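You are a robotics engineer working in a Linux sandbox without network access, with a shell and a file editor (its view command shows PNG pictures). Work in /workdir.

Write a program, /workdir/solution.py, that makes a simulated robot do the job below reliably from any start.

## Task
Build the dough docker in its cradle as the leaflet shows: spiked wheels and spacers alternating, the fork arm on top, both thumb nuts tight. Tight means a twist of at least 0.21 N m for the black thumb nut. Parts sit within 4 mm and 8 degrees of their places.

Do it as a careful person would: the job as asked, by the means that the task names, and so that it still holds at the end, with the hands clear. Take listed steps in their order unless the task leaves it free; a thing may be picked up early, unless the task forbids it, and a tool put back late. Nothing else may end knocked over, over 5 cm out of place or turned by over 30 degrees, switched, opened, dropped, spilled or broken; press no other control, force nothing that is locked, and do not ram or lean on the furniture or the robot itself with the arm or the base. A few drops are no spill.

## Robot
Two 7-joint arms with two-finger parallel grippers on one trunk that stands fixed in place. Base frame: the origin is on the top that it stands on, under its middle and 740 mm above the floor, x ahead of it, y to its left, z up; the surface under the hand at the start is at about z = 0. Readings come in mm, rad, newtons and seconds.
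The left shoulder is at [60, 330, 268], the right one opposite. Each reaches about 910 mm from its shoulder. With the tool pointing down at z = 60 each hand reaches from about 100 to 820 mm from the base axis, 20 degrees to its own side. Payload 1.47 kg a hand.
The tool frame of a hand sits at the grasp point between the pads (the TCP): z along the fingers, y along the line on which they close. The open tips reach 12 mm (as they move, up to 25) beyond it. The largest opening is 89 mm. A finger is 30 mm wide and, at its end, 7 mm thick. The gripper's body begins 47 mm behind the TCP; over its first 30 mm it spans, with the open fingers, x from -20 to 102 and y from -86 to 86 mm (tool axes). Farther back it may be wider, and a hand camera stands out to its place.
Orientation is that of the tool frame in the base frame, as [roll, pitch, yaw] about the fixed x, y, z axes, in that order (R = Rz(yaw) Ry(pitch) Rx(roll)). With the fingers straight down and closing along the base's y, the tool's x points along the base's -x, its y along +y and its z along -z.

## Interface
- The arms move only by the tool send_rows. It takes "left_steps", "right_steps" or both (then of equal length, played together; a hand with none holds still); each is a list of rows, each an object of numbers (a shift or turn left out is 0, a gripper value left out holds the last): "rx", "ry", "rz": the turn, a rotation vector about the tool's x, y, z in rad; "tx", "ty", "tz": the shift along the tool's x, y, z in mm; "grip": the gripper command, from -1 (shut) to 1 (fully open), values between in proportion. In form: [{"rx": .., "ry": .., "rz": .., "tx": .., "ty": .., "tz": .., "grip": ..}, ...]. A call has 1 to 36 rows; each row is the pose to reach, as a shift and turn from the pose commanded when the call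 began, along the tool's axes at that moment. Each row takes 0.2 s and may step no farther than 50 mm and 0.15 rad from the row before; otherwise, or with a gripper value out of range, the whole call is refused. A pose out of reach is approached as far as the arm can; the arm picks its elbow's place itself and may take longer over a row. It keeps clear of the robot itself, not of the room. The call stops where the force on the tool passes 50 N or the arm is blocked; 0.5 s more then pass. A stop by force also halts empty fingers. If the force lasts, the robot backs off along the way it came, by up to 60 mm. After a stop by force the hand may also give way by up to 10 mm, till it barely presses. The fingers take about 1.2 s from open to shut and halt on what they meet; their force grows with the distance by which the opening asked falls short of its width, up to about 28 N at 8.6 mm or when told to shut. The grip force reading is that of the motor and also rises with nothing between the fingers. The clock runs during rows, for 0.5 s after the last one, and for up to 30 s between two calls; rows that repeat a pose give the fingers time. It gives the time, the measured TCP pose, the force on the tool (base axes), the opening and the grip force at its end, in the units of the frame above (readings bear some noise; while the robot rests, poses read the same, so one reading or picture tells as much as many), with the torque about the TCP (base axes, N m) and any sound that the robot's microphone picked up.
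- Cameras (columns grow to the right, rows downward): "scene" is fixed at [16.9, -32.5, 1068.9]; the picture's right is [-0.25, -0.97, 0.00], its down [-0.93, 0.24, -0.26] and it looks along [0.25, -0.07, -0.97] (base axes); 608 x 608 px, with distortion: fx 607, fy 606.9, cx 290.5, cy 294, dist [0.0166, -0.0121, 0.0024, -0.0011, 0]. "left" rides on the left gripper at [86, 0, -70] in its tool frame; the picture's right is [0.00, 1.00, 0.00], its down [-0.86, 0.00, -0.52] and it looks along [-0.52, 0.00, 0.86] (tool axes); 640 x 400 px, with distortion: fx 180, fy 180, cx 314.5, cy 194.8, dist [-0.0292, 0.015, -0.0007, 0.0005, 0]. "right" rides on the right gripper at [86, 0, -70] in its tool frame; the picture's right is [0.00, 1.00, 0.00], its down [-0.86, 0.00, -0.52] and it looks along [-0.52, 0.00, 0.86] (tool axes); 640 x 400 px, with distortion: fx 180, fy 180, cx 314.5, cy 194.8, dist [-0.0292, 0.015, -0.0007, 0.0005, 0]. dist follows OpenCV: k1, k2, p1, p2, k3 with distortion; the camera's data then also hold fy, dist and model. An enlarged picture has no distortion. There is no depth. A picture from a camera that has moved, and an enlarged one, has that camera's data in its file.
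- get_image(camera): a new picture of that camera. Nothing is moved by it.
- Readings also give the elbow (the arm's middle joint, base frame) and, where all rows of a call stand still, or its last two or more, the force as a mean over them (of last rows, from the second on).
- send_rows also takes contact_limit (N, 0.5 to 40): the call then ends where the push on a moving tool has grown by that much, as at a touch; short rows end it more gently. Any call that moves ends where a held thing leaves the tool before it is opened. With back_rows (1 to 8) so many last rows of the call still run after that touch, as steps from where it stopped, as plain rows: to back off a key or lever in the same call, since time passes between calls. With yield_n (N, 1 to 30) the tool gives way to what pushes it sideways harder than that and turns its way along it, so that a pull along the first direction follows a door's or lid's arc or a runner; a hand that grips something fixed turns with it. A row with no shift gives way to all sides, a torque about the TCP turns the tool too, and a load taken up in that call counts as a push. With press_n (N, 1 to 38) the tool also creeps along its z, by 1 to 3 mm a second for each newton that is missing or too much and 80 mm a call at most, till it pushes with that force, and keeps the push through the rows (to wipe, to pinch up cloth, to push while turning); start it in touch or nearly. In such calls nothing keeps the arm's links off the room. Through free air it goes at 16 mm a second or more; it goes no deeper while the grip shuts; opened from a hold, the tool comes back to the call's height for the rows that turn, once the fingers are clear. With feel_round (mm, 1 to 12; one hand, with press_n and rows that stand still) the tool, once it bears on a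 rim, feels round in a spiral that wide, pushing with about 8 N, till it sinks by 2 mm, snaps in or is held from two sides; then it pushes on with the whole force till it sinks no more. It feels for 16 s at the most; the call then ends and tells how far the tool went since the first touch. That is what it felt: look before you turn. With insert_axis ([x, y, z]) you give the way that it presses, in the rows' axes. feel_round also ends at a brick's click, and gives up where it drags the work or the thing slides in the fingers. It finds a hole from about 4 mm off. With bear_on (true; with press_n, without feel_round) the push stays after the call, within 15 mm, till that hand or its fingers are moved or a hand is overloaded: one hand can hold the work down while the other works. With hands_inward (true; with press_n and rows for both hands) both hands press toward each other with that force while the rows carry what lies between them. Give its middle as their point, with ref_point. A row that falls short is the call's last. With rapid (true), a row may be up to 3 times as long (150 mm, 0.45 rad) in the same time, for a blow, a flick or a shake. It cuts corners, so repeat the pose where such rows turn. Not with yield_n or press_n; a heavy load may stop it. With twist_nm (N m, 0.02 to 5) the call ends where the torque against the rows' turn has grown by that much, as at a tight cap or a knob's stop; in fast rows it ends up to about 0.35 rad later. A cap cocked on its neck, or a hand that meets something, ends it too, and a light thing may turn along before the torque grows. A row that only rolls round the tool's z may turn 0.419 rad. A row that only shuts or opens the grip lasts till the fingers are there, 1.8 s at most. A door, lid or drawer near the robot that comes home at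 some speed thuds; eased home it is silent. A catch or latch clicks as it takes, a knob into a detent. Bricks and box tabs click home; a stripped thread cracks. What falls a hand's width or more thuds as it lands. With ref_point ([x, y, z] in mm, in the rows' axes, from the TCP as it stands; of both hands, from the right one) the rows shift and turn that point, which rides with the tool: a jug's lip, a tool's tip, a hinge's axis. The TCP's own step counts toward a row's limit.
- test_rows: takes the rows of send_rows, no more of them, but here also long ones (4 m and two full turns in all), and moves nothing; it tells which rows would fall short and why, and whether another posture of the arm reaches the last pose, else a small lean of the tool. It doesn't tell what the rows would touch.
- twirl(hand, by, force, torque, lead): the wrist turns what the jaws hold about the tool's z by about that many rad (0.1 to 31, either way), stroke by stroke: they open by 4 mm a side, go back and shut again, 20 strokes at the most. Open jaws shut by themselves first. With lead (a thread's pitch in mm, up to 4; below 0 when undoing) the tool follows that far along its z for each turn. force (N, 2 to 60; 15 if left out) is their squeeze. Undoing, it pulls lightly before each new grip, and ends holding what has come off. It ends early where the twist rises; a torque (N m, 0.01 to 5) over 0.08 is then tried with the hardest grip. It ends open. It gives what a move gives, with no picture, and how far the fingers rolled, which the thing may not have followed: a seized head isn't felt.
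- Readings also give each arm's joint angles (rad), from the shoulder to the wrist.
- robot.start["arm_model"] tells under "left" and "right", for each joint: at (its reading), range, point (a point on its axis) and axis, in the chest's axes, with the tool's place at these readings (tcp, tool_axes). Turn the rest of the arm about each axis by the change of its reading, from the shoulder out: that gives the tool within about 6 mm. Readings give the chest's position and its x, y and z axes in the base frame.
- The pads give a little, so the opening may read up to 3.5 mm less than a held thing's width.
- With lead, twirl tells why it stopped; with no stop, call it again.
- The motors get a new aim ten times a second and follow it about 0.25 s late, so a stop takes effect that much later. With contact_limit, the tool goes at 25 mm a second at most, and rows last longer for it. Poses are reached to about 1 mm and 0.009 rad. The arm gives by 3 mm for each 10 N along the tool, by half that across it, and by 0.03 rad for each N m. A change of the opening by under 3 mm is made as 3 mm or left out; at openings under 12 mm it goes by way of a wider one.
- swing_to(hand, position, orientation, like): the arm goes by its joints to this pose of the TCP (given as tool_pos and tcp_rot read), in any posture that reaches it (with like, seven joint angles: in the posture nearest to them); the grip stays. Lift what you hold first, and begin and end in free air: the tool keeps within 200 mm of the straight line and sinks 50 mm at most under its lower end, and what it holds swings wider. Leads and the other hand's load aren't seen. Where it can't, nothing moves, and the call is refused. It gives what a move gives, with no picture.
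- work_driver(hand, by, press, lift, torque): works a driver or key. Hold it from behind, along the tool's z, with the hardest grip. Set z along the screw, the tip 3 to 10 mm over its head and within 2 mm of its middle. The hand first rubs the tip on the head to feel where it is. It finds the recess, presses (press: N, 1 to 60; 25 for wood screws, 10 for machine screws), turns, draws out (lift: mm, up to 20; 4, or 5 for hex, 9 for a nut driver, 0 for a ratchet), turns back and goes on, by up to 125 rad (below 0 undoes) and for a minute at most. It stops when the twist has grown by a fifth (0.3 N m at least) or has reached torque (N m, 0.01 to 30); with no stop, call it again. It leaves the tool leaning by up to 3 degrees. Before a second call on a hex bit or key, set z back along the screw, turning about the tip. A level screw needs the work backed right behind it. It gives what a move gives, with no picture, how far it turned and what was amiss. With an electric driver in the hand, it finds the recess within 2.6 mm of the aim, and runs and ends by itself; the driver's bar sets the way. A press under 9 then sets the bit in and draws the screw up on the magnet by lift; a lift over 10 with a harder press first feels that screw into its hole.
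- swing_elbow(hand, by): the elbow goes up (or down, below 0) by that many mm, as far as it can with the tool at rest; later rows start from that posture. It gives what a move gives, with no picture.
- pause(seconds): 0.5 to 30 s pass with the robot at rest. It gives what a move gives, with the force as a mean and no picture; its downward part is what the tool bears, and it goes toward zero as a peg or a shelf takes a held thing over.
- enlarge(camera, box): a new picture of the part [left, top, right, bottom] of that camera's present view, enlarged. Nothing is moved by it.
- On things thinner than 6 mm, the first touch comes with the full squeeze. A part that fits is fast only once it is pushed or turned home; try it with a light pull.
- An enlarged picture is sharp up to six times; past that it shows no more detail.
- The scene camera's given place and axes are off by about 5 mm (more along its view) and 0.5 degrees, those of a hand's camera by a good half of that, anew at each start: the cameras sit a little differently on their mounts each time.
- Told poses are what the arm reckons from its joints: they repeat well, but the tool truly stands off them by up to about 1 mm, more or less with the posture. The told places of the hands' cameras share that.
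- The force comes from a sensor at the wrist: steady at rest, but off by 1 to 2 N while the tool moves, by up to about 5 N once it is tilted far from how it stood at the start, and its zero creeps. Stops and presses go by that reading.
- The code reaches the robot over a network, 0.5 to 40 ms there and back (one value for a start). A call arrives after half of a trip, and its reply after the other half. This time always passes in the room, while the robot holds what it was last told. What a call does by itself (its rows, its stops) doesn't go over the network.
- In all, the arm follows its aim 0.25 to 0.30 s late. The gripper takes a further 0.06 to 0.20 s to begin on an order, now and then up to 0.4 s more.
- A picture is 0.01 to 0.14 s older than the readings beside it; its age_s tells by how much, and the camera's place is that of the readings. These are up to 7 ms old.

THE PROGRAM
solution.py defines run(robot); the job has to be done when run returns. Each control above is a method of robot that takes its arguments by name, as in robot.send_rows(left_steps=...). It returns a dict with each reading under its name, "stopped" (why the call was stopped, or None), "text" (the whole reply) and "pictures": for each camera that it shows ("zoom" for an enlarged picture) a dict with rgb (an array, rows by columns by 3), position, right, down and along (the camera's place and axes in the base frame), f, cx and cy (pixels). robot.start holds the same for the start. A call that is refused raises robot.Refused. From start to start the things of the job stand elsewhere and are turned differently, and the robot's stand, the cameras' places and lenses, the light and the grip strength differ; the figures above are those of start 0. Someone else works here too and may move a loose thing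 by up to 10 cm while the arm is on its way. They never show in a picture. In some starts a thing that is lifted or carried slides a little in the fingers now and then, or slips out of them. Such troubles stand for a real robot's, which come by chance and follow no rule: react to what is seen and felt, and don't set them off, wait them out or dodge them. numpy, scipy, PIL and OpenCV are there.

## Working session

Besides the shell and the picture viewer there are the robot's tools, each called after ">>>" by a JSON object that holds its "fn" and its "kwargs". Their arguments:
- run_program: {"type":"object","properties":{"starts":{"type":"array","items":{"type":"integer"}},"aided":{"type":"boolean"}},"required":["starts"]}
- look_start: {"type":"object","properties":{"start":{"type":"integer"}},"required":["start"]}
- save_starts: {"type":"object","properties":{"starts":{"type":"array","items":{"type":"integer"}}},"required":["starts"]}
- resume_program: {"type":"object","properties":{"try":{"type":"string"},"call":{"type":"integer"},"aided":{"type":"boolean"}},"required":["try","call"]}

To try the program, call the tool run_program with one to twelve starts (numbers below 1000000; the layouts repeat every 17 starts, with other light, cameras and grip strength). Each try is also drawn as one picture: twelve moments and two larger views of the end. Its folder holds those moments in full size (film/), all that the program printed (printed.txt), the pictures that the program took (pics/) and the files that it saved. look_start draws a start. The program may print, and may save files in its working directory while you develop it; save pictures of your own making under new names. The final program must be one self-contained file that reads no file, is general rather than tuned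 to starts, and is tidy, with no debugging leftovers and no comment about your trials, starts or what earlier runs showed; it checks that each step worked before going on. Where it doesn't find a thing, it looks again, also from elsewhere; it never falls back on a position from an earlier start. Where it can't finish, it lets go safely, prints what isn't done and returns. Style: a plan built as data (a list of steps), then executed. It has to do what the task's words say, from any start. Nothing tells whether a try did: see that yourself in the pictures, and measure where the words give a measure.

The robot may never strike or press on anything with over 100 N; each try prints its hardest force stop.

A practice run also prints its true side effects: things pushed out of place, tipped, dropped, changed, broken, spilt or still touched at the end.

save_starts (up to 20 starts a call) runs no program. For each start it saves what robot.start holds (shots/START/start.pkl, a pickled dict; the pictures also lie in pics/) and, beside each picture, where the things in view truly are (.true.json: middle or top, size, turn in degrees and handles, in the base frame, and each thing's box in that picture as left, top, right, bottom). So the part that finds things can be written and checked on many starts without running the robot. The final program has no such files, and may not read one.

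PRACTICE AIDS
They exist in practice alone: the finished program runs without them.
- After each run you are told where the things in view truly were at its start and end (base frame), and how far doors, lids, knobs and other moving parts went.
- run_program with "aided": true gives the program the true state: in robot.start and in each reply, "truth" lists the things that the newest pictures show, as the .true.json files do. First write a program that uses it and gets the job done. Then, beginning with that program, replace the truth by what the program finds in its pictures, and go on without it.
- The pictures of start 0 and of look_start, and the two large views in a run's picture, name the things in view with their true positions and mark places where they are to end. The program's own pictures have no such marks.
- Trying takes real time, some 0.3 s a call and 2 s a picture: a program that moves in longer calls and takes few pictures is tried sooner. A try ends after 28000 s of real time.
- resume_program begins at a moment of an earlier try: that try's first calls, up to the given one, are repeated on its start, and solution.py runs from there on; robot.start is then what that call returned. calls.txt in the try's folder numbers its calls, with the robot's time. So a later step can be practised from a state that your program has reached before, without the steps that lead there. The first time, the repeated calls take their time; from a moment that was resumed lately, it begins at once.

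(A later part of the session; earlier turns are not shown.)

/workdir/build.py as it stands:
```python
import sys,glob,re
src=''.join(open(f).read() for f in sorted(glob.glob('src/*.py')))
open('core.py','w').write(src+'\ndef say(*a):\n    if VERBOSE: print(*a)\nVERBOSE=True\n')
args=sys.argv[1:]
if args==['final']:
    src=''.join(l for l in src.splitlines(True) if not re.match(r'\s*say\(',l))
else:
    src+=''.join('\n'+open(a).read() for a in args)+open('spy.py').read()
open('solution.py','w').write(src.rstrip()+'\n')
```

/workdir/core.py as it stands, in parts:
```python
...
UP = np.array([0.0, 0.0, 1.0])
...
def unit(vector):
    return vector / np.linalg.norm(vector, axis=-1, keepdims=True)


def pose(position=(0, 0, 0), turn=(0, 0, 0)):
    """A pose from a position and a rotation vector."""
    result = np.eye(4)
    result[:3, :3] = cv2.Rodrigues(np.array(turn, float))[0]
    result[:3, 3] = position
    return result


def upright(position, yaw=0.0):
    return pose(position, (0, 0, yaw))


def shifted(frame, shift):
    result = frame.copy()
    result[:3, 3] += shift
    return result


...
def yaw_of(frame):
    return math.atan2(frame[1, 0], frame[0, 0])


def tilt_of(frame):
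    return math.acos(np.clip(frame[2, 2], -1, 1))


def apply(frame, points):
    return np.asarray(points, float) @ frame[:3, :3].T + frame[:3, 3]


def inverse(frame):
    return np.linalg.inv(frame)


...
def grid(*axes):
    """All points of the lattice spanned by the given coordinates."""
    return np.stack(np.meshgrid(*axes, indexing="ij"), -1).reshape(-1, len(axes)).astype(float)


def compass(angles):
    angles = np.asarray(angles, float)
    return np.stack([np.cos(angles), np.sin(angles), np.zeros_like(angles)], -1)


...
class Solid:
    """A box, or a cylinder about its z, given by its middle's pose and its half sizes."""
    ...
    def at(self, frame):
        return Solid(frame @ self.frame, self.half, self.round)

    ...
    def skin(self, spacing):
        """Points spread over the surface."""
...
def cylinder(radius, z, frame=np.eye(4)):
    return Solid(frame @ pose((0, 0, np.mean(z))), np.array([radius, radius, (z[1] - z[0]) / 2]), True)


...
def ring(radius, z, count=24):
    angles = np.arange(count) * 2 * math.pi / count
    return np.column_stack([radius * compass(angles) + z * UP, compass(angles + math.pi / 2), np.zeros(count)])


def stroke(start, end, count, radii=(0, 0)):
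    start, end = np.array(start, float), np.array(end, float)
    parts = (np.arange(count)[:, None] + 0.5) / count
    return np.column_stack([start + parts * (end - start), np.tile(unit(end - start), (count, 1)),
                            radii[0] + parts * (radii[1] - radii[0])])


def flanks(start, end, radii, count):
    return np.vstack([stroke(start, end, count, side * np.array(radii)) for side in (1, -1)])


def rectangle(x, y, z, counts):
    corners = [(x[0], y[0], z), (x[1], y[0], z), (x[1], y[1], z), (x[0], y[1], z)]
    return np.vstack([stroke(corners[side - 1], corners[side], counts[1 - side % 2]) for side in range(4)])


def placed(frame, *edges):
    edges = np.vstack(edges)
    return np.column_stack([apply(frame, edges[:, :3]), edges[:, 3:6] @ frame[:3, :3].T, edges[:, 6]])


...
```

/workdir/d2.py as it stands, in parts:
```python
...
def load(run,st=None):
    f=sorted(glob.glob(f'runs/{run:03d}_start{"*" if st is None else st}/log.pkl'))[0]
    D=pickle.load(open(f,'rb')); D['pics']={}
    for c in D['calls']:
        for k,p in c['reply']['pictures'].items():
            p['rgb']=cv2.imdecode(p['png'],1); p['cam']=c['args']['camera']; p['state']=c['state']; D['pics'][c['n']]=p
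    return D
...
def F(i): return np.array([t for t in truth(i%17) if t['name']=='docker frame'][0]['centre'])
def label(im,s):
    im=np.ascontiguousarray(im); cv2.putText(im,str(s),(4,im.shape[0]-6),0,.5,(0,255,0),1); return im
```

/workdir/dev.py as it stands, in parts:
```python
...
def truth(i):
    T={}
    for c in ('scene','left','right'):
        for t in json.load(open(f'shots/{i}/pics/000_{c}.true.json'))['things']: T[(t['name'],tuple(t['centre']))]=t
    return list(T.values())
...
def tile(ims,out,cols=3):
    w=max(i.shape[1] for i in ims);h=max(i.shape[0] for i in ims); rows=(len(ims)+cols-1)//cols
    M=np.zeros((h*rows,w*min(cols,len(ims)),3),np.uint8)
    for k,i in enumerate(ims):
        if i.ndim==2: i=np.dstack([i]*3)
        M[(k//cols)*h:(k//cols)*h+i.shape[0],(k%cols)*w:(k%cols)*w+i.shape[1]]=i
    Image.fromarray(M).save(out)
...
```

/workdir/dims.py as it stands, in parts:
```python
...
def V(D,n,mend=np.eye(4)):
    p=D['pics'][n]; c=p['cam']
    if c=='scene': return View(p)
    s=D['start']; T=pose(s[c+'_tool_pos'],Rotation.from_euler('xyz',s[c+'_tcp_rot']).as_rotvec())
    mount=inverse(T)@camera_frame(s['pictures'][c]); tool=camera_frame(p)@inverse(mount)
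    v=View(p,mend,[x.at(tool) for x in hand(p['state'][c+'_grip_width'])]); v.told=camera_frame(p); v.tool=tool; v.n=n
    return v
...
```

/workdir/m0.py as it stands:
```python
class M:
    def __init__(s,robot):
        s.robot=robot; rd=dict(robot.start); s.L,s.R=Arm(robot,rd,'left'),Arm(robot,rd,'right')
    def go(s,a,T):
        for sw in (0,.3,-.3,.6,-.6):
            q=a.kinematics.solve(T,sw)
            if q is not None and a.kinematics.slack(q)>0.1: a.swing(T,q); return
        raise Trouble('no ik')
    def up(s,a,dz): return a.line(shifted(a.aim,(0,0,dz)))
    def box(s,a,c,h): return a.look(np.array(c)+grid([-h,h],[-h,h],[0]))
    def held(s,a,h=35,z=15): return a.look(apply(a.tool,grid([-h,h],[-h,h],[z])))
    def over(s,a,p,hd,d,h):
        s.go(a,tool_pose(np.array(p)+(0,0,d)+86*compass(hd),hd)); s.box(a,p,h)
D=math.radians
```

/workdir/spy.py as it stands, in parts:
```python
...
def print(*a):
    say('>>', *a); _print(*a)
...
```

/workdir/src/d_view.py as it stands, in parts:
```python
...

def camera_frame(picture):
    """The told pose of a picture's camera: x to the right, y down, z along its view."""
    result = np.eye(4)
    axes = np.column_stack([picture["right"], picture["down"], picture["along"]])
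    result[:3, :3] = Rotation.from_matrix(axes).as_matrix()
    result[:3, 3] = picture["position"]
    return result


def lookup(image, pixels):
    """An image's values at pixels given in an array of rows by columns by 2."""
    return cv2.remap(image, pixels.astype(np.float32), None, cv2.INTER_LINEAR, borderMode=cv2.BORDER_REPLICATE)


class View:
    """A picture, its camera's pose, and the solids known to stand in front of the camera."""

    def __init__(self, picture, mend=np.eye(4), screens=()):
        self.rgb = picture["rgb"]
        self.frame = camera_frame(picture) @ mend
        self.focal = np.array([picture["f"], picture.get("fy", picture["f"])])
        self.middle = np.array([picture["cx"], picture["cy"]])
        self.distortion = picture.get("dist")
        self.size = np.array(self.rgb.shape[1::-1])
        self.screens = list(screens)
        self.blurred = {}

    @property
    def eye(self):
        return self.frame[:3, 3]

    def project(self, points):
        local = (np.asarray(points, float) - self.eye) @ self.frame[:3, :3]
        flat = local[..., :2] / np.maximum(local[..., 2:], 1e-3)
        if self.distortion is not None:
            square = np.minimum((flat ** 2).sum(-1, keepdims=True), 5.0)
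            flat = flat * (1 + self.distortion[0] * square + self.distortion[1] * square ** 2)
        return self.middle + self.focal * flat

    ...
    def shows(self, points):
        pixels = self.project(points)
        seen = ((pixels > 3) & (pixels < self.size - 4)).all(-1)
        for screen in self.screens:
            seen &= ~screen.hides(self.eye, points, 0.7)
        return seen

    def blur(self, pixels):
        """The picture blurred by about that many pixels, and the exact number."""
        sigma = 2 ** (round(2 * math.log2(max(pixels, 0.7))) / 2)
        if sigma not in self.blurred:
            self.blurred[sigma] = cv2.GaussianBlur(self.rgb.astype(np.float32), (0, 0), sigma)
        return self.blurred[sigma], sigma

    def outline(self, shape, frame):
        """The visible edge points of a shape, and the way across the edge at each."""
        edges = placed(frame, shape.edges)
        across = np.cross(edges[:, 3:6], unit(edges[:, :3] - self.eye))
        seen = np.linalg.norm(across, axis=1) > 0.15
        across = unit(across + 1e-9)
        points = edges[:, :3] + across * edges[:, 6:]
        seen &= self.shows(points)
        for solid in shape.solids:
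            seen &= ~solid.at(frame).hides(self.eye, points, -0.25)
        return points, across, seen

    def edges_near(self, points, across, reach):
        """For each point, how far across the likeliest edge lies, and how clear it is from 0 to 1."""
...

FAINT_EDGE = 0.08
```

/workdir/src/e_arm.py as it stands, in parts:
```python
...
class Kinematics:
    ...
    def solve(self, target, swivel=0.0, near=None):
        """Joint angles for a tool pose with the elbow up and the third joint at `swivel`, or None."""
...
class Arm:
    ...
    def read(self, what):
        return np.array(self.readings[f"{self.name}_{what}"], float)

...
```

View /workdir/v/a.png

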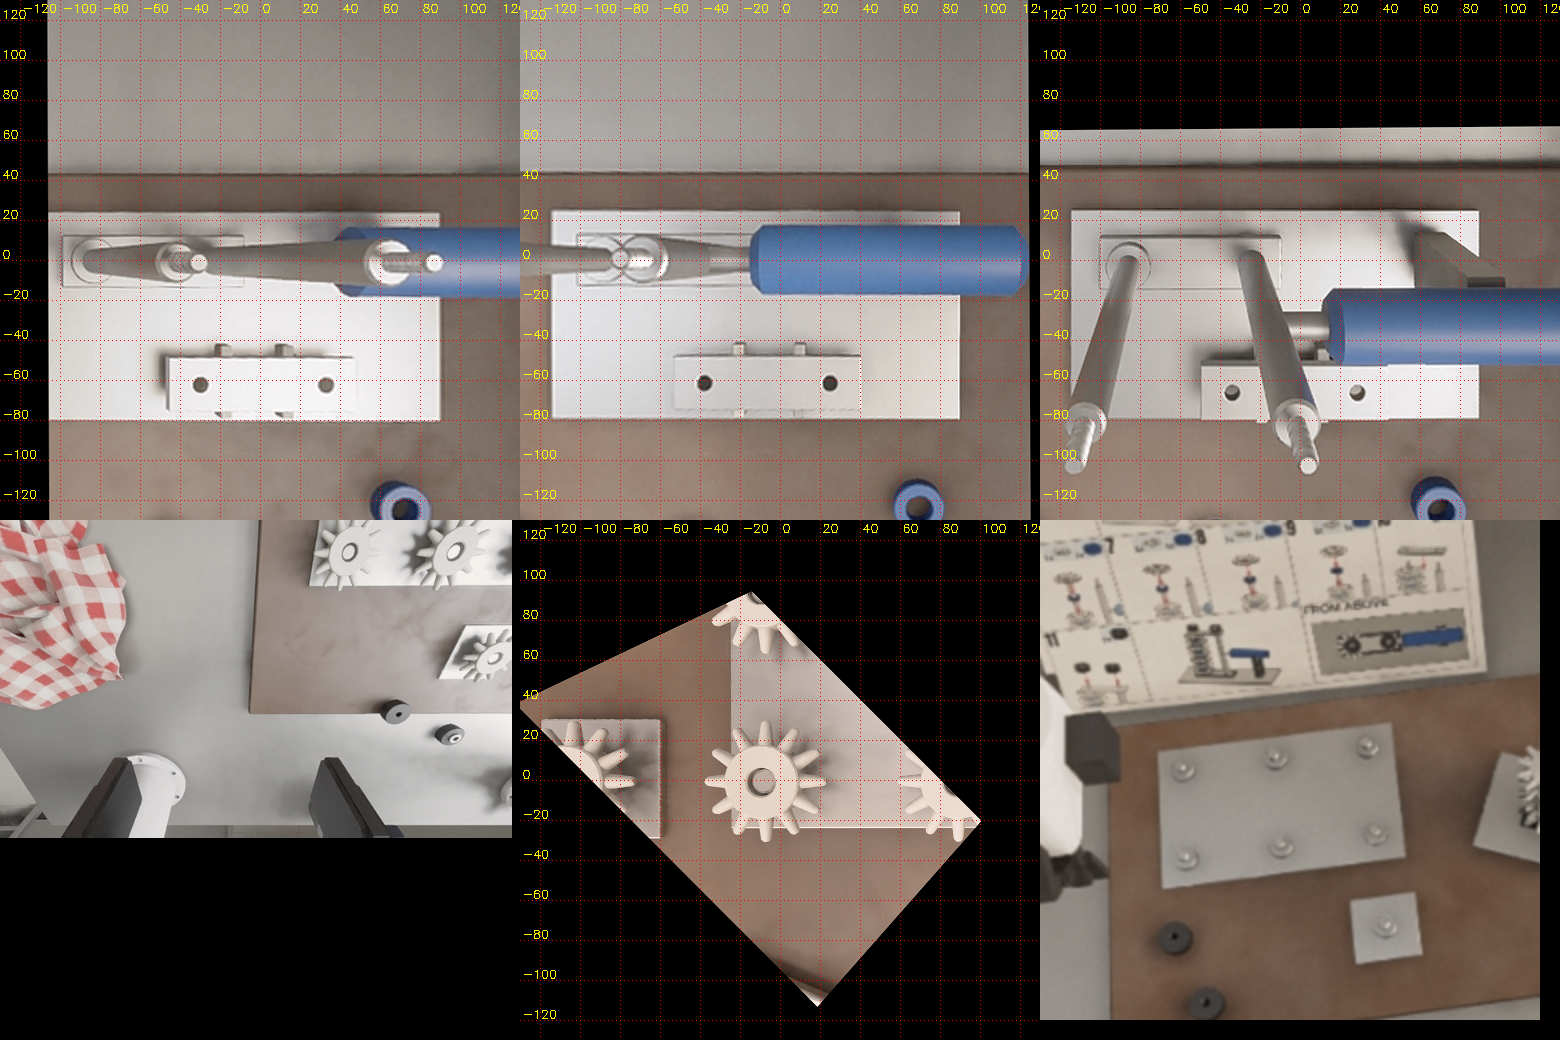

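```bash
cd /workdir && cat > src/c_parts.py <<'EOF'
# ---------------------------------------------------------------- the parts

@dataclass(eq=False)
class Shape:
    """What a kind of thing looks like and how much room it takes, in its own frame."""
    name: str
    solids: list                # hide its own edges
    edges: np.ndarray
    count: int = 1
    rim: list = ()              # take up room as well
    holder: list = ()           # what it stands on at first
    period: float = 2 * math.pi  # it looks the same after this turn about z; 0 for any turn
    reversible: bool = False
    face: float = None          # the height of the edges that give it away from above
    tint: str = None            # the colour that gives it away
    floors: tuple = ()          # heights that it may rest on
    tilts: tuple = ()           # tilts, in degrees, that it may rest at
    width: float = 0.0          # between the jaws

    def __post_init__(self):
        self.bulk = [*self.solids, *self.rim]
        self.hull = np.vstack([solid.skin(max(solid.half) / 4) for solid in self.bulk])
        self.size = float(np.linalg.norm(self.hull, axis=1).max())

    def foot(self, frame):
        """The height of its lowest point in that pose."""
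        return float(apply(frame, self.hull)[:, 2].min())


BOARD_TOP = 14.0
AXLE, POST = pose((-85, 0, 0)), pose((-25, 0, 0))
COLLAR_TOP, SHOULDER, STUD_TOP, HANDLE_HEIGHT = 11.0, 137.6, 154.6, 74.0
SEAT = pose((20.2, 0, 0))
POCKET_DEPTH = 8.0


def model_frame():
    handle = pose((0, 0, HANDLE_HEIGHT), (0, math.pi / 2, 0))
    solids = [box((-100, -10), (-13, 13), (0, 7.2)), cylinder(10.5, (0, COLLAR_TOP), AXLE),
              cylinder(13.5, (1, 96), handle), cylinder(9.5, (-3, 100), handle), cylinder(5, (-25, 0), handle)]
    edges = [rectangle((-99.5, -10.5), (-12.5, 12.5), 7.6, (10, 5)), placed(AXLE, ring(10.5, COLLAR_TOP, 16)),
             placed(handle, flanks((0, 0, 3), (0, 0, 94), (13.5, 13.5), 10), ring(13.5, 1, 16), ring(13.5, 96, 16))]
    for column, radius in ((AXLE, 6.0), (POST, 7.0)):
        solids += [cylinder(radius, (0, SHOULDER - 1), column), cylinder(3, (SHOULDER - 1, STUD_TOP - 1), column)]
        edges.append(placed(column, flanks((0, 0, 15), (0, 0, 134), (radius, radius), 8), ring(2, STUD_TOP, 16),
                            flanks((0, 0, 140), (0, 0, 153), (3, 3), 3), ring(radius, SHOULDER - 1, 16),
                            ring(radius - 1, SHOULDER, 16)))
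    stand = [box((-115, 90), (-80, 25), (-4, 0)), box((58, 78), (-14, 14), (0, 60))]
    return Shape("frame", solids, np.vstack(edges), holder=stand, tint="blue", floors=(18, 23), width=27.0)


def model_cradle():
    solids = [box((-125, 125), (-50, 50), (-9, 0)), box((76, 93), (-20, 20), (0, 60))]
    edges = [rectangle((-124.2, 124.2), (-49.2, 49.2), 0, (14, 7))]
    for side in (1, -1):
        solids += [box((-86.8, 17.2), (14 * side, 20 * side), (0, POCKET_DEPTH)),
                   box((-34.8 + 46 * side, -34.8 + 52 * side), (-20, 20), (0, POCKET_DEPTH)),
                   box((76, 93), (14.7 * side, 20 * side), (60, 74))]
    for length, width in ((51.9, 19.9), (46.0, 14.0)):
        edges += [rectangle((-34.8 - length, -34.8 + length), (-width, width), z, (12, 6)) for z in (0, 7.8)]
    return Shape("cradle", solids, np.vstack(edges), face=7.8, floors=(BOARD_TOP,))


def model_wheel():
    spike = np.vstack([flanks((18.5, 0, 0), (26, 0, 0), (3.2, 2.3), 2), stroke((28.5, -1, 0), (28.5, 1, 0), 1)])
    edges = [ring(17, 4.3), ring(6.5, 4.3, 16), *(placed(upright(0, k * math.pi / 6), spike) for k in range(12))]
    peg = [box((-30, 30), (-30, 30), (-17, -13)), cylinder(10, (-13, -5)), cylinder(5.5, (-5, 5))]
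    return Shape("spiked wheel", [cylinder(17, (-4.3, 4.3))], np.vstack(edges), 7,
                 rim=[cylinder(28.5, (-2, 2)), cylinder(16, (-5, 5))], holder=peg, period=math.pi / 6,
                 reversible=True, face=0.0, floors=(26, BOARD_TOP, 0), tilts=(15, 30, 50), width=54.7)


def model_spacer():
    edges = [flanks((0, 0, -3.8), (0, 0, 3.8), (12.5, 12.5), 3)]
    for z in (3.8, -3.8):
        edges += [ring(12.5, z), ring(6.5, z, 16)]
    return Shape("spacer", [cylinder(12.5, (-3.8, 3.8))], np.vstack(edges), 6, rim=[cylinder(11.8, (-4.5, 4.5))],
                 period=0, reversible=True, tint="blue", floors=(BOARD_TOP, 0), tilts=(22, 45, 68, 90), width=25.0)


def model_fork():
    edges = [rectangle((-44.6, 44.6), (-12.6, 12.6), 3, (10, 4)),
             *(placed(pose((x, 0, 0)), ring(4, 3, 20)) for x in (-30, 30))]
    rails = [box((x - 3, x + 3), (-19, 19), (-11, -3)) for x in (-15, 15)]
    return Shape("fork arm", [box((-45, 45), (-13, 13), (-3, 3))], np.vstack(edges), holder=rails, period=math.pi,
                 reversible=True, face=3.0, floors=(26, BOARD_TOP, 0), tilts=(15, 30), width=26.0)


def model_nut():
    edges = [ring(14.4, 9), ring(4, 9, 16), ring(14.8, -3.2), flanks((0, 0, -3), (0, 0, 8), (14.8, 14.8), 4),
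             ring(6.8, -9, 16), flanks((0, 0, -9), (0, 0, -4), (7, 7), 2)]
    return Shape("thumb nut", [cylinder(14.4, (-3.2, 9)), cylinder(6.8, (-9, -3))], np.vstack(edges), 2, period=0,
                 face=9.0, tint="dark", floors=(BOARD_TOP, 0), tilts=(22, 45, 68, 90, 120, 150, 180), width=30.0)


def model_board():
    """The work board, with its top's middle as the origin; its holder is the room around it."""
    leaflet = Solid(pose((258, 255, 113), (0, 0.53, 0)), np.array([15.0, 225, 155]))
    room = [box((-900, 900), (-1200, 1400), (-100, -BOARD_TOP)), box((-900, 900), (-900, -582), (-100, 1500)),
            box((365, 900), (-1200, 1400), (-100, 1500)), box((-300, 900), (800, 1400), (-100, 500)),
            cylinder(130, (-20, 30), pose((-15, 700, 0))), leaflet]
    return Shape("board", [box((-160, 160), (-455, 455), (-BOARD_TOP, 0))],
                 rectangle((-160, 160), (-455, 455), 0, (20, 50)), holder=room)


FRAME, CRADLE, WHEEL, SPACER, FORK, NUT, BOARD = (model() for model in (
    model_frame, model_cradle, model_wheel, model_spacer, model_fork, model_nut, model_board))


@dataclass(eq=False)
class Thing:
    """A thing whose pose is known."""
    shape: Shape
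    frame: np.ndarray

    @property
    def position(self):
        return self.frame[:3, 3]

    @property
    def solids(self):
        return [solid.at(self.frame) for solid in self.shape.bulk]

    @property
    def hull(self):
        return apply(self.frame, self.shape.hull)


EOF
python3 - <<'EOF'
s=open('src/d_view.py').read()
s=s.replace('''FAINT_EDGE = 0.08


''','')
s=s.replace('''def camera_frame''','''FAINT_EDGE = 0.08


def camera_frame''',1)
s=s.replace('''class View:''','''def slant_field(image, sigma):
    """Each pixel's edge normal at twice its angle, as long as the edge is clear (0 to 1)."""
    dx, dy = (cv2.Sobel(image, -1, *order, scale=1 / 8) for order in ((1, 0), (0, 1)))
    xx, yy, xy = (dx * dx).sum(-1), (dy * dy).sum(-1), (dx * dy).sum(-1)
    faint = (FAINT_EDGE * (image.mean(-1) + 20) / (2 * sigma + 1)) ** 2
    return np.dstack([xx - yy, 2 * xy]) / (xx + yy + faint)[..., None]


def slant(directions):
    """What slant_field holds on a clear edge that runs in the given direction."""
    x, y = unit(directions).T
    return np.column_stack([y * y - x * x, -2 * x * y])


class View:''')
s=s.replace("        self.blurred = {}\n","        self.blurred, self.slants = {}, {}\n")
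s=s.replace('''    def outline(self''','''    def onto(self, point, height):
        """Where the line of sight through a point meets a height."""
        return self.eye + (point - self.eye) * (height - self.eye[2]) / (point[2] - self.eye[2])

    def from_above(self, xs, ys, height):
        """The picture redrawn on a level lattice (rows along y), and where it is valid."""
        points = grid(xs, ys, [height])
        pixels = self.project(points).reshape(len(xs), len(ys), 2).transpose(1, 0, 2)
        return lookup(self.blur(0)[0], pixels), self.shows(points).reshape(len(xs), len(ys)).T

    def outline(self''')
s+='''    def agreement(self, shape, frame, shifts, scale):
        """For each shift of a shape, how well the picture's edges run along its outline, up to 1."""
        points, across, seen = self.outline(shape, frame)
        if seen.sum() < 8:
            return np.zeros(len(shifts))
        points, along = points[seen], np.cross(unit(points - self.eye), across)[seen]
        image, sigma = self.blur(scale / self.grain(frame[:3, 3]))
        if sigma not in self.slants:
            self.slants[sigma] = slant_field(image, sigma)
        wanted = slant(self.project(points + 0.1 * along) - self.project(points))
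        found = lookup(self.slants[sigma], self.project(points + shifts[:, None]))
        return np.einsum("spk,pk->s", found, wanted) / len(points)


'''
open('src/d_view.py','w').write(s.replace("[best]\n\n\n    def agreement","[best]\n\n    def agreement"))
EOF
cat > src/e_fit.py <<'EOF'
# ---------------------------------------------------------------- fitting shapes to pictures

# How far a pose may be off: along and about the thing's own x, y and z.
LYING = np.array([8, 8, 1.5, 0.01, 0.01, 0.2])
ANYHOW = np.array([8, 8, 8, 0.3, 0.3, 0.2])
CAMERA_PLAY = np.array([3, 3, 3, 0.006, 0.006, 0.006])


def fit(shape, frame, views, spread, reach=3.0, camera_spread=np.zeros(6)):
    """Draws a shape onto the edges within reach in the views. With a camera spread it also moves
    their cameras, all by the same step. Returns the shape's pose and that step."""
    scale = np.r_[spread, camera_spread]
    moved, mend = np.zeros(12), np.eye(4)
    for reach in np.r_[np.geomspace(reach, 0.6, 2 + round(2 * math.log2(reach / 0.6))), 0.6]:
        slopes, offsets, weights, tolerances = [], [], [], []
        for view in views:
            points, across, seen = view.outline(shape, frame)
            if seen.sum() < 8:
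                continue
            points, across = points[seen], across[seen]
            offset, clear = view.edges_near(points, across, reach)
            twists = []
            for origin in (frame, view.frame):
                normal = across @ origin[:3, :3]
                twists.append(np.hstack([normal, np.cross(apply(inverse(origin), points), normal)]))
            slopes.append(np.hstack([twists[0], -twists[1]]) * scale)
            offsets.append(offset)
            noise = 0.05 + 0.1 * reach + 0.5 * view.grain(frame[:3, 3])
            weights.append(clear / noise ** 2 * min(1, 25 / len(points)))
            tolerances.append(np.full(len(points), 1.5 * noise + 0.1 * reach))
        if not slopes:
            break
        slopes, offsets, weights, tolerances = map(np.concatenate, (slopes, offsets, weights, tolerances))
        step = np.zeros(12)
        for leniency in (3, 2, 1, 1):
            weighed = slopes.T * weights / (1 + ((offsets - slopes @ step) / (leniency * tolerances)) ** 2) ** 2
            step = np.linalg.solve(weighed @ slopes + np.eye(12), weighed @ offsets - moved)
        moved += step
        own, camera = (pose(*twist) for twist in (step * scale).reshape(2, 2, 3))
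        frame, mend = frame @ own, mend @ camera
        for view in views:
            view.frame = view.frame @ camera
    return frame, mend


def support(shape, frame, views):
    """The share of a shape's outline that lies on clear edges which run its way, from 0 to 1."""
    shares = []
    for view in views:
        points, across, seen = view.outline(shape, frame)
        if seen.sum() >= 8:
            offset, clear = view.edges_near(points[seen], across[seen], 0.6)
            grain = view.grain(frame[:3, 3])
            close = np.mean(clear * np.exp(-(offset / (0.35 + grain)) ** 2))
            along = view.agreement(shape, frame, np.zeros((1, 3)), 0.3)[0]
            shares.append(math.sqrt(max(close * along, 0)))
    return float(np.mean(shares)) if shares else 0.0


def best_match(shape, guesses, shifts, views, spread, tries=4):
    """Tries each guessed pose at each shift and fits the likeliest. Returns support and pose."""
    ranked = []
    for guess in guesses:
        scores = sum(view.agreement(shape, guess, shifts, 1.0) for view in views)
        ranked.append((scores.max(), shifted(guess, shifts[scores.argmax()])))
    ranked.sort(key=lambda entry: -entry[0])
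    fitted = [fit(shape, guess, views, spread)[0] for _, guess in ranked[:tries]]
    return max(((support(shape, frame, views), frame) for frame in fitted), key=lambda entry: entry[0])


def level_shifts(radius):
    steps = np.arange(-radius, radius + 0.1, 1.5)
    return grid(steps, steps, [0])


def stances(shape, spot, view, tilts):
    """Poses in which a shape may rest on the view's line of sight through a spot, turned about like it."""
    yaws = (-0.09, 0, 0.09) if shape.period and tilts == (0,) else (0,)
    for tilt, yaw, floor in itertools.product(np.radians(tilts), yaws, shape.floors):
        for bearing in np.arange(12 if 0 < tilt < 3 else 1) * math.pi / 6:
            frame = pose(turn=tilt * compass(bearing)) @ upright(0, yaw_of(spot) + yaw)
            yield shifted(frame, view.onto(spot[:3, 3], floor - shape.foot(frame)))


def recognise(shape, spot, views, radius=7.5):
    """The pose of a shape near a spot, lying flat or else in any way, with its support."""
    shifts = level_shifts(radius)
    best = best_match(shape, stances(shape, spot, views[0], (0,)), shifts, views, LYING * (1, 1, 3, 2, 2, 1))
    if best[0] < PLAIN and shape.tilts:
        tilted = best_match(shape, stances(shape, spot, views[0], shape.tilts), shifts, views, ANYHOW, 6)
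        if tilted[0] > best[0] + 0.03:
            return tilted
    return best


PLAIN = 0.8


def outline_spots(shape, view, xs, ys):
    """Poses where the picture, seen from above, has edges like those of the shape's face."""
    height = shape.floors[0] - shape.foot(np.eye(4))
    image, valid = view.from_above(xs, ys, height + shape.face)
    field = (slant_field(cv2.GaussianBlur(image, (0, 0), 0.8), 1.2) * valid[..., None]).astype(np.float32)
    edges = shape.edges[np.abs(shape.edges[:, 2] - shape.face) < 0.5]
    edges[:, :3] += np.cross(edges[:, 3:6], UP) * edges[:, 6:]
    pitch = xs[1] - xs[0]
    half = math.ceil(np.linalg.norm(edges[:, :2], axis=1).max() / pitch) + 1
    field = np.pad(field, ((half, half), (half, half), (0, 0)))
    yaws = np.linspace(0, shape.period, max(math.ceil(shape.period * half / 3), 1), endpoint=False)
    best, best_yaw = np.zeros(valid.shape), np.zeros(valid.shape)
    for yaw in yaws:
        turned = placed(upright(0, yaw), edges)
        pattern = np.zeros((2 * half + 1, 2 * half + 1, 2), np.float32)
        columns, rows = np.round(turned[:, :2] / pitch).astype(int).T + half
        np.add.at(pattern, (rows, columns), slant(turned[:, 3:5]) / len(edges))
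        score = cv2.matchTemplate(field, pattern, cv2.TM_CCORR)
        best_yaw[score > best] = yaw
        best = np.maximum(best, score)
    rows, columns = np.nonzero((best == ndimage.maximum_filter(best, 25)) & (best > 0.4))
    order = np.argsort(-best[rows, columns])[:shape.count + 4]
    return [upright((xs[columns[k]], ys[rows[k]], height), best_yaw[rows[k], columns[k]]) for k in order]


def blueness(rgb):
    return (rgb[..., 2] - rgb[..., 0]) / (rgb[..., 2] + rgb[..., 0] + 20)


def tint_spots(shape, view, xs, ys):
    """Poses where the picture has a patch of the shape's colour and of about its size."""
    height = 18 + HANDLE_HEIGHT if shape is FRAME else BOARD_TOP + 4
    image, valid = view.from_above(xs, ys, height)
    if shape.tint == "blue":
        mask = blueness(image) > 0.17
    else:
        red = image[..., 0].astype(np.uint8)
        mask = red < 0.72 * cv2.medianBlur(red, 71)
    mask = ndimage.binary_opening(ndimage.binary_fill_holes(mask & valid), iterations=2)
    labels, count = ndimage.label(mask)
    spots = []
    for index in range(1, count + 1):
        rows, columns = np.nonzero(labels == index)
        points = np.column_stack([xs[columns], ys[rows], np.full(len(rows), height)])
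        area = len(points) * (xs[1] - xs[0]) ** 2
        if shape is FRAME and area > 1500:
            long_way = np.linalg.eigh(np.cov(points[:, :2].T))[1][:, 1]
            for turn in (0, math.pi):
                yaw = math.atan2(long_way[1], long_way[0]) + turn
                spots.append(upright(points.mean(0), yaw) @ pose((-48.5, 0, -HANDLE_HEIGHT)))
        elif shape is not FRAME and 120 < area < 2000:
            spots.append(pose(points.mean(0)))
    return spots


def spots(shape, view, middle, extent):
    """Poses worth trying for a shape within a square of the picture."""
    xs, ys = (np.arange(-extent, extent, 1.2) + value for value in middle[:2])
    return ((outline_spots(shape, view, xs, ys) if shape.face is not None else [])
            + (tint_spots(shape, view, xs, ys) if shape.tint else []))


EOF
mv src/e_arm.py src/f_arm.py; python3 build.py m0.py m2.py
cat > t5.py <<'EOF'
from dims import *
import time,sys
ims=[]
for st in map(int,sys.argv[1:]):
  D=load(10,st); T=truth(st); f=F(st); B=upright((f[0]-115,f[1]+310,14))
  for n in (2,5,7):
    v=V(D,n); v.screens+=[s.at(B) for s in BOARD.holder[1:]]
    mid=v.onto(v.eye+v.frame[:3,2],14); im=v.rgb.copy()
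    for sh in (FRAME,CRADLE,WHEEL,SPACER,FORK,NUT):
        t=time.time(); sp=spots(sh,v,mid,330); t1=time.time(); out=[]
        for s in sp:
            sc,P=recognise(sh,s,[v]); c=P[:3,3]
            e=min([np.linalg.norm((np.array(x['centre'])-c)[:2]) for x in T if sh.name in x['name']],default=-1)
            out.append('%.2f(e%.0f z%.0f t%.0f%s)'%(sc,e,c[2],np.degrees(tilt_of(P)),' %d,%d'%tuple(c[:2]) if e<0 else ''))
            if sc>.5:
                X,A,seen=v.outline(sh,P)
                for p in v.project(X[seen]): cv2.circle(im,tuple(p.round().astype(int).tolist()),0,(255,0,0))
                cv2.putText(im,'%s%.0f'%(sh.name[:3],sc*100),tuple(v.project(c).astype(int).tolist()),0,.4,(0,255,0))
        if sp: print(st,n,sh.name[:6],'%.1f+%.1fs'%(t1-t,time.time()-t1),*out)
    ims.append(im)
tile([cv2.resize(i,None,fx=.83,fy=.83,interpolation=cv2.INTER_AREA) for i in ims],'v/a.png',3)
EOF
python3 t5.py 0 1
```

```text
0 2 cradle 12.0+0.1s 0.31(e258 z23 t0)
0 2 spiked 2.1+3.4s 0.80(e2 z22 t0) 0.73(e1 z23 t0) 0.68(e3 z23 t0) 0.66(e3 z30 t0) 0.69(e2 z32 t0) 0.60(e4 z25 t9) 0.58(e7 z24 t8)
0 2 fork a 6.0+1.7s 0.53(e671 z37 t33) 0.48(e804 z37 t27) 0.47(e559 z41 t31) 0.40(e476 z30 t0) 0.42(e610 z36 t29)
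0 2 thumb  2.9+7.6s 0.77(e-1 z22 t0 211,109) 0.72(e-1 z22 t0 167,245) 0.56(e-1 z33 t148 313,20) 0.61(e-1 z38 t15 403,200) 0.58(e-1 z31 t176 312,199) 0.56(e-1 z33 t141 219,20) 0.78(e-1 z30 t129 7,-46) 0.60(e-1 z28 t46 13,10) 0.54(e-1 z31 t130 50,40) 0.59(e-1 z28 t24 318,43) 0.55(e-1 z14 t35 220,42) 0.58(e-1 z17 t157 408,42) 0.77(e-1 z22 t0 211,109) 0.33(e-1 z18 t119 313,225) 0.37(e-1 z34 t119 398,225) 0.72(e-1 z22 t0 167,245)
0 5 cradle 12.1+0.6s 0.87(e6 z25 t0) 0.76(e74 z25 t1) 0.25(e119 z21 t0) 0.27(e117 z21 t0) 0.33(e112 z22 t0)
0 5 spiked 2.2+1.5s 0.75(e10 z23 t0) 0.73(e5 z23 t0) 0.72(e8 z23 t0)
0 5 fork a 6.0+1.4s 0.49(e467 z22 t0) 0.56(e355 z23 t23) 0.50(e304 z28 t13) 0.42(e246 z30 t0)
0 5 thumb  2.9+5.7s 0.65(e-1 z51 t15 310,17) 0.65(e-1 z28 t99 382,3) 0.44(e-1 z14 t27 231,15) 0.66(e-1 z36 t156 219,22) 0.61(e-1 z29 t98 221,-1) 0.65(e-1 z9 t48 90,-289) 0.94(e-1 z12 t39 293,-378) 0.63(e-1 z14 t54 64,-273) 0.68(e-1 z32 t86 398,-165) 0.52(e-1 z12 t95 427,-119) 0.52(e-1 z15 t98 343,-140) 0.71(e-1 z32 t126 51,0)
0 7 frame 1.5+0.5s 0.25(e99 z24 t0) 0.59(e5 z23 t1)
0 7 cradle 12.2+0.6s 0.36(e364 z20 t0) 0.39(e304 z20 t0) 0.32(e336 z21 t0) 0.34(e272 z19 t0) 0.29(e172 z22 t0)
0 7 spacer 1.4+0.6s 0.96(e3 z5 t0) 0.90(e5 z3 t0) 0.92(e4 z16 t0) 0.92(e4 z17 t0) 0.69(e9 z15 t63) 0.90(e4 z17 t0)
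0 7 fork a 6.1+1.7s 0.78(e4 z28 t16) 0.61(e284 z24 t9) 0.51(e305 z11 t13) 0.29(e146 z14 t0) 0.32(e179 z29 t0)
0 7 thumb  2.9+7.8s 0.71(e-1 z-6 t164 209,-507) 0.75(e-1 z-3 t160 273,-398) 0.68(e-1 z16 t171 293,-551) 0.70(e-1 z5 t156 302,-362) 0.67(e-1 z0 t167 117,-527) 0.48(e-1 z8 t0 367,-488) 0.51(e-1 z13 t97 172,-619) 0.43(e-1 z17 t82 454,-604) 0.40(e-1 z27 t89 432,-574) 0.69(e-1 z4 t171 291,-551) 0.68(e-1 z-1 t167 117,-527) 0.70(e-1 z-2 t169 211,-510) 0.56(e-1 z14 t117 140,-401) 0.72(e-1 z3 t158 274,-401) 0.60(e-1 z13 t71 460,-342) 0.69(e-1 z4 t156 302,-362)
1 2 spiked 2.2+2.2s 0.84(e3 z21 t0) 0.82(e3 z30 t0) 0.79(e0 z22 t0) 0.75(e7 z21 t1) 0.72(e5 z21 t0) 0.57(e5 z31 t0)
1 2 fork a 6.1+1.7s 0.55(e550 z28 t0) 0.47(e629 z33 t0) 0.63(e827 z17 t23) 0.49(e668 z-1 t0) 0.51(e819 z27 t10)
1 2 thumb  3.0+4.4s 0.82(e-1 z22 t0 222,85) 0.62(e-1 z34 t139 271,17) 0.70(e-1 z31 t147 362,17) 0.65(e-1 z41 t22 449,196) 0.71(e-1 z40 t158 361,110) 0.68(e-1 z49 t11 360,198) 0.62(e-1 z17 t135 -2,-13) 0.47(e-1 z18 t122 44,3) 0.82(e-1 z22 t0 222,85) 0.62(e-1 z11 t52 179,219) 0.55(e-1 z15 t70 200,255)
1 5 cradle 12.2+0.6s 0.70(e72 z25 t1) 0.81(e2 z29 t1) 0.36(e110 z23 t0) 0.39(e110 z23 t0) 0.34(e78 z22 t0)
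1 5 spiked 2.1+0.6s 0.67(e5 z33 t0)
1 5 spacer 1.5+0.0s 0.82(e6 z3 t0)
1 5 fork a 6.1+1.7s 0.53(e469 z25 t0) 0.43(e483 z23 t35) 0.45(e242 z27 t1) 0.37(e467 z51 t36) 0.36(e472 z33 t0)
1 5 thumb  3.0+4.4s 0.57(e-1 z6 t163 182,-331) 0.66(e-1 z46 t25 455,20) 0.56(e-1 z30 t90 350,11) 0.63(e-1 z52 t16 277,19) 0.63(e-1 z16 t76 253,8) 0.60(e-1 z9 t95 295,29) 0.57(e-1 z6 t163 182,-331) 0.42(e-1 z14 t56 46,-41) 0.64(e-1 z17 t126 45,-2)
1 7 frame 1.5+0.5s 0.22(e101 z25 t0) 0.56(e3 z25 t0)
1 7 cradle 12.2+0.6s 0.39(e243 z23 t0) 0.38(e237 z24 t0) 0.36(e312 z24 t0) 0.34(e301 z23 t0) 0.30(e358 z23 t0)
1 7 spacer 1.3+0.3s 0.96(e4 z19 t0) 0.94(e5 z18 t0) 0.86(e4 z19 t0) 0.91(e5 z5 t0) 0.86(e8 z5 t0) 0.83(e6 z4 t0)
1 7 fork a 6.1+1.7s 0.73(e3 z33 t12) 0.44(e96 z15 t0) 0.44(e41 z27 t0) 0.44(e64 z40 t22) 0.62(e360 z-0 t1)
1 7 thumb  2.9+6.8s 0.73(e-1 z-6 t171 248,-558) 0.69(e-1 z18 t169 346,-433) 0.74(e-1 z6 t158 321,-367) 0.79(e-1 z-10 t175 382,-594) 0.52(e-1 z8 t0 180,-336) 0.71(e-1 z-1 t163 188,-470) 0.78(e-1 z-9 t175 381,-594) 0.73(e-1 z-6 t171 248,-558) 0.65(e-1 z7 t161 191,-472) 0.69(e-1 z-2 t170 349,-425) 0.62(e-1 z31 t90 518,-395) 0.76(e-1 z0 t162 321,-364) 0.56(e-1 z10 t143 179,-331) 0.53(e-1 z25 t53 411,-297)
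```

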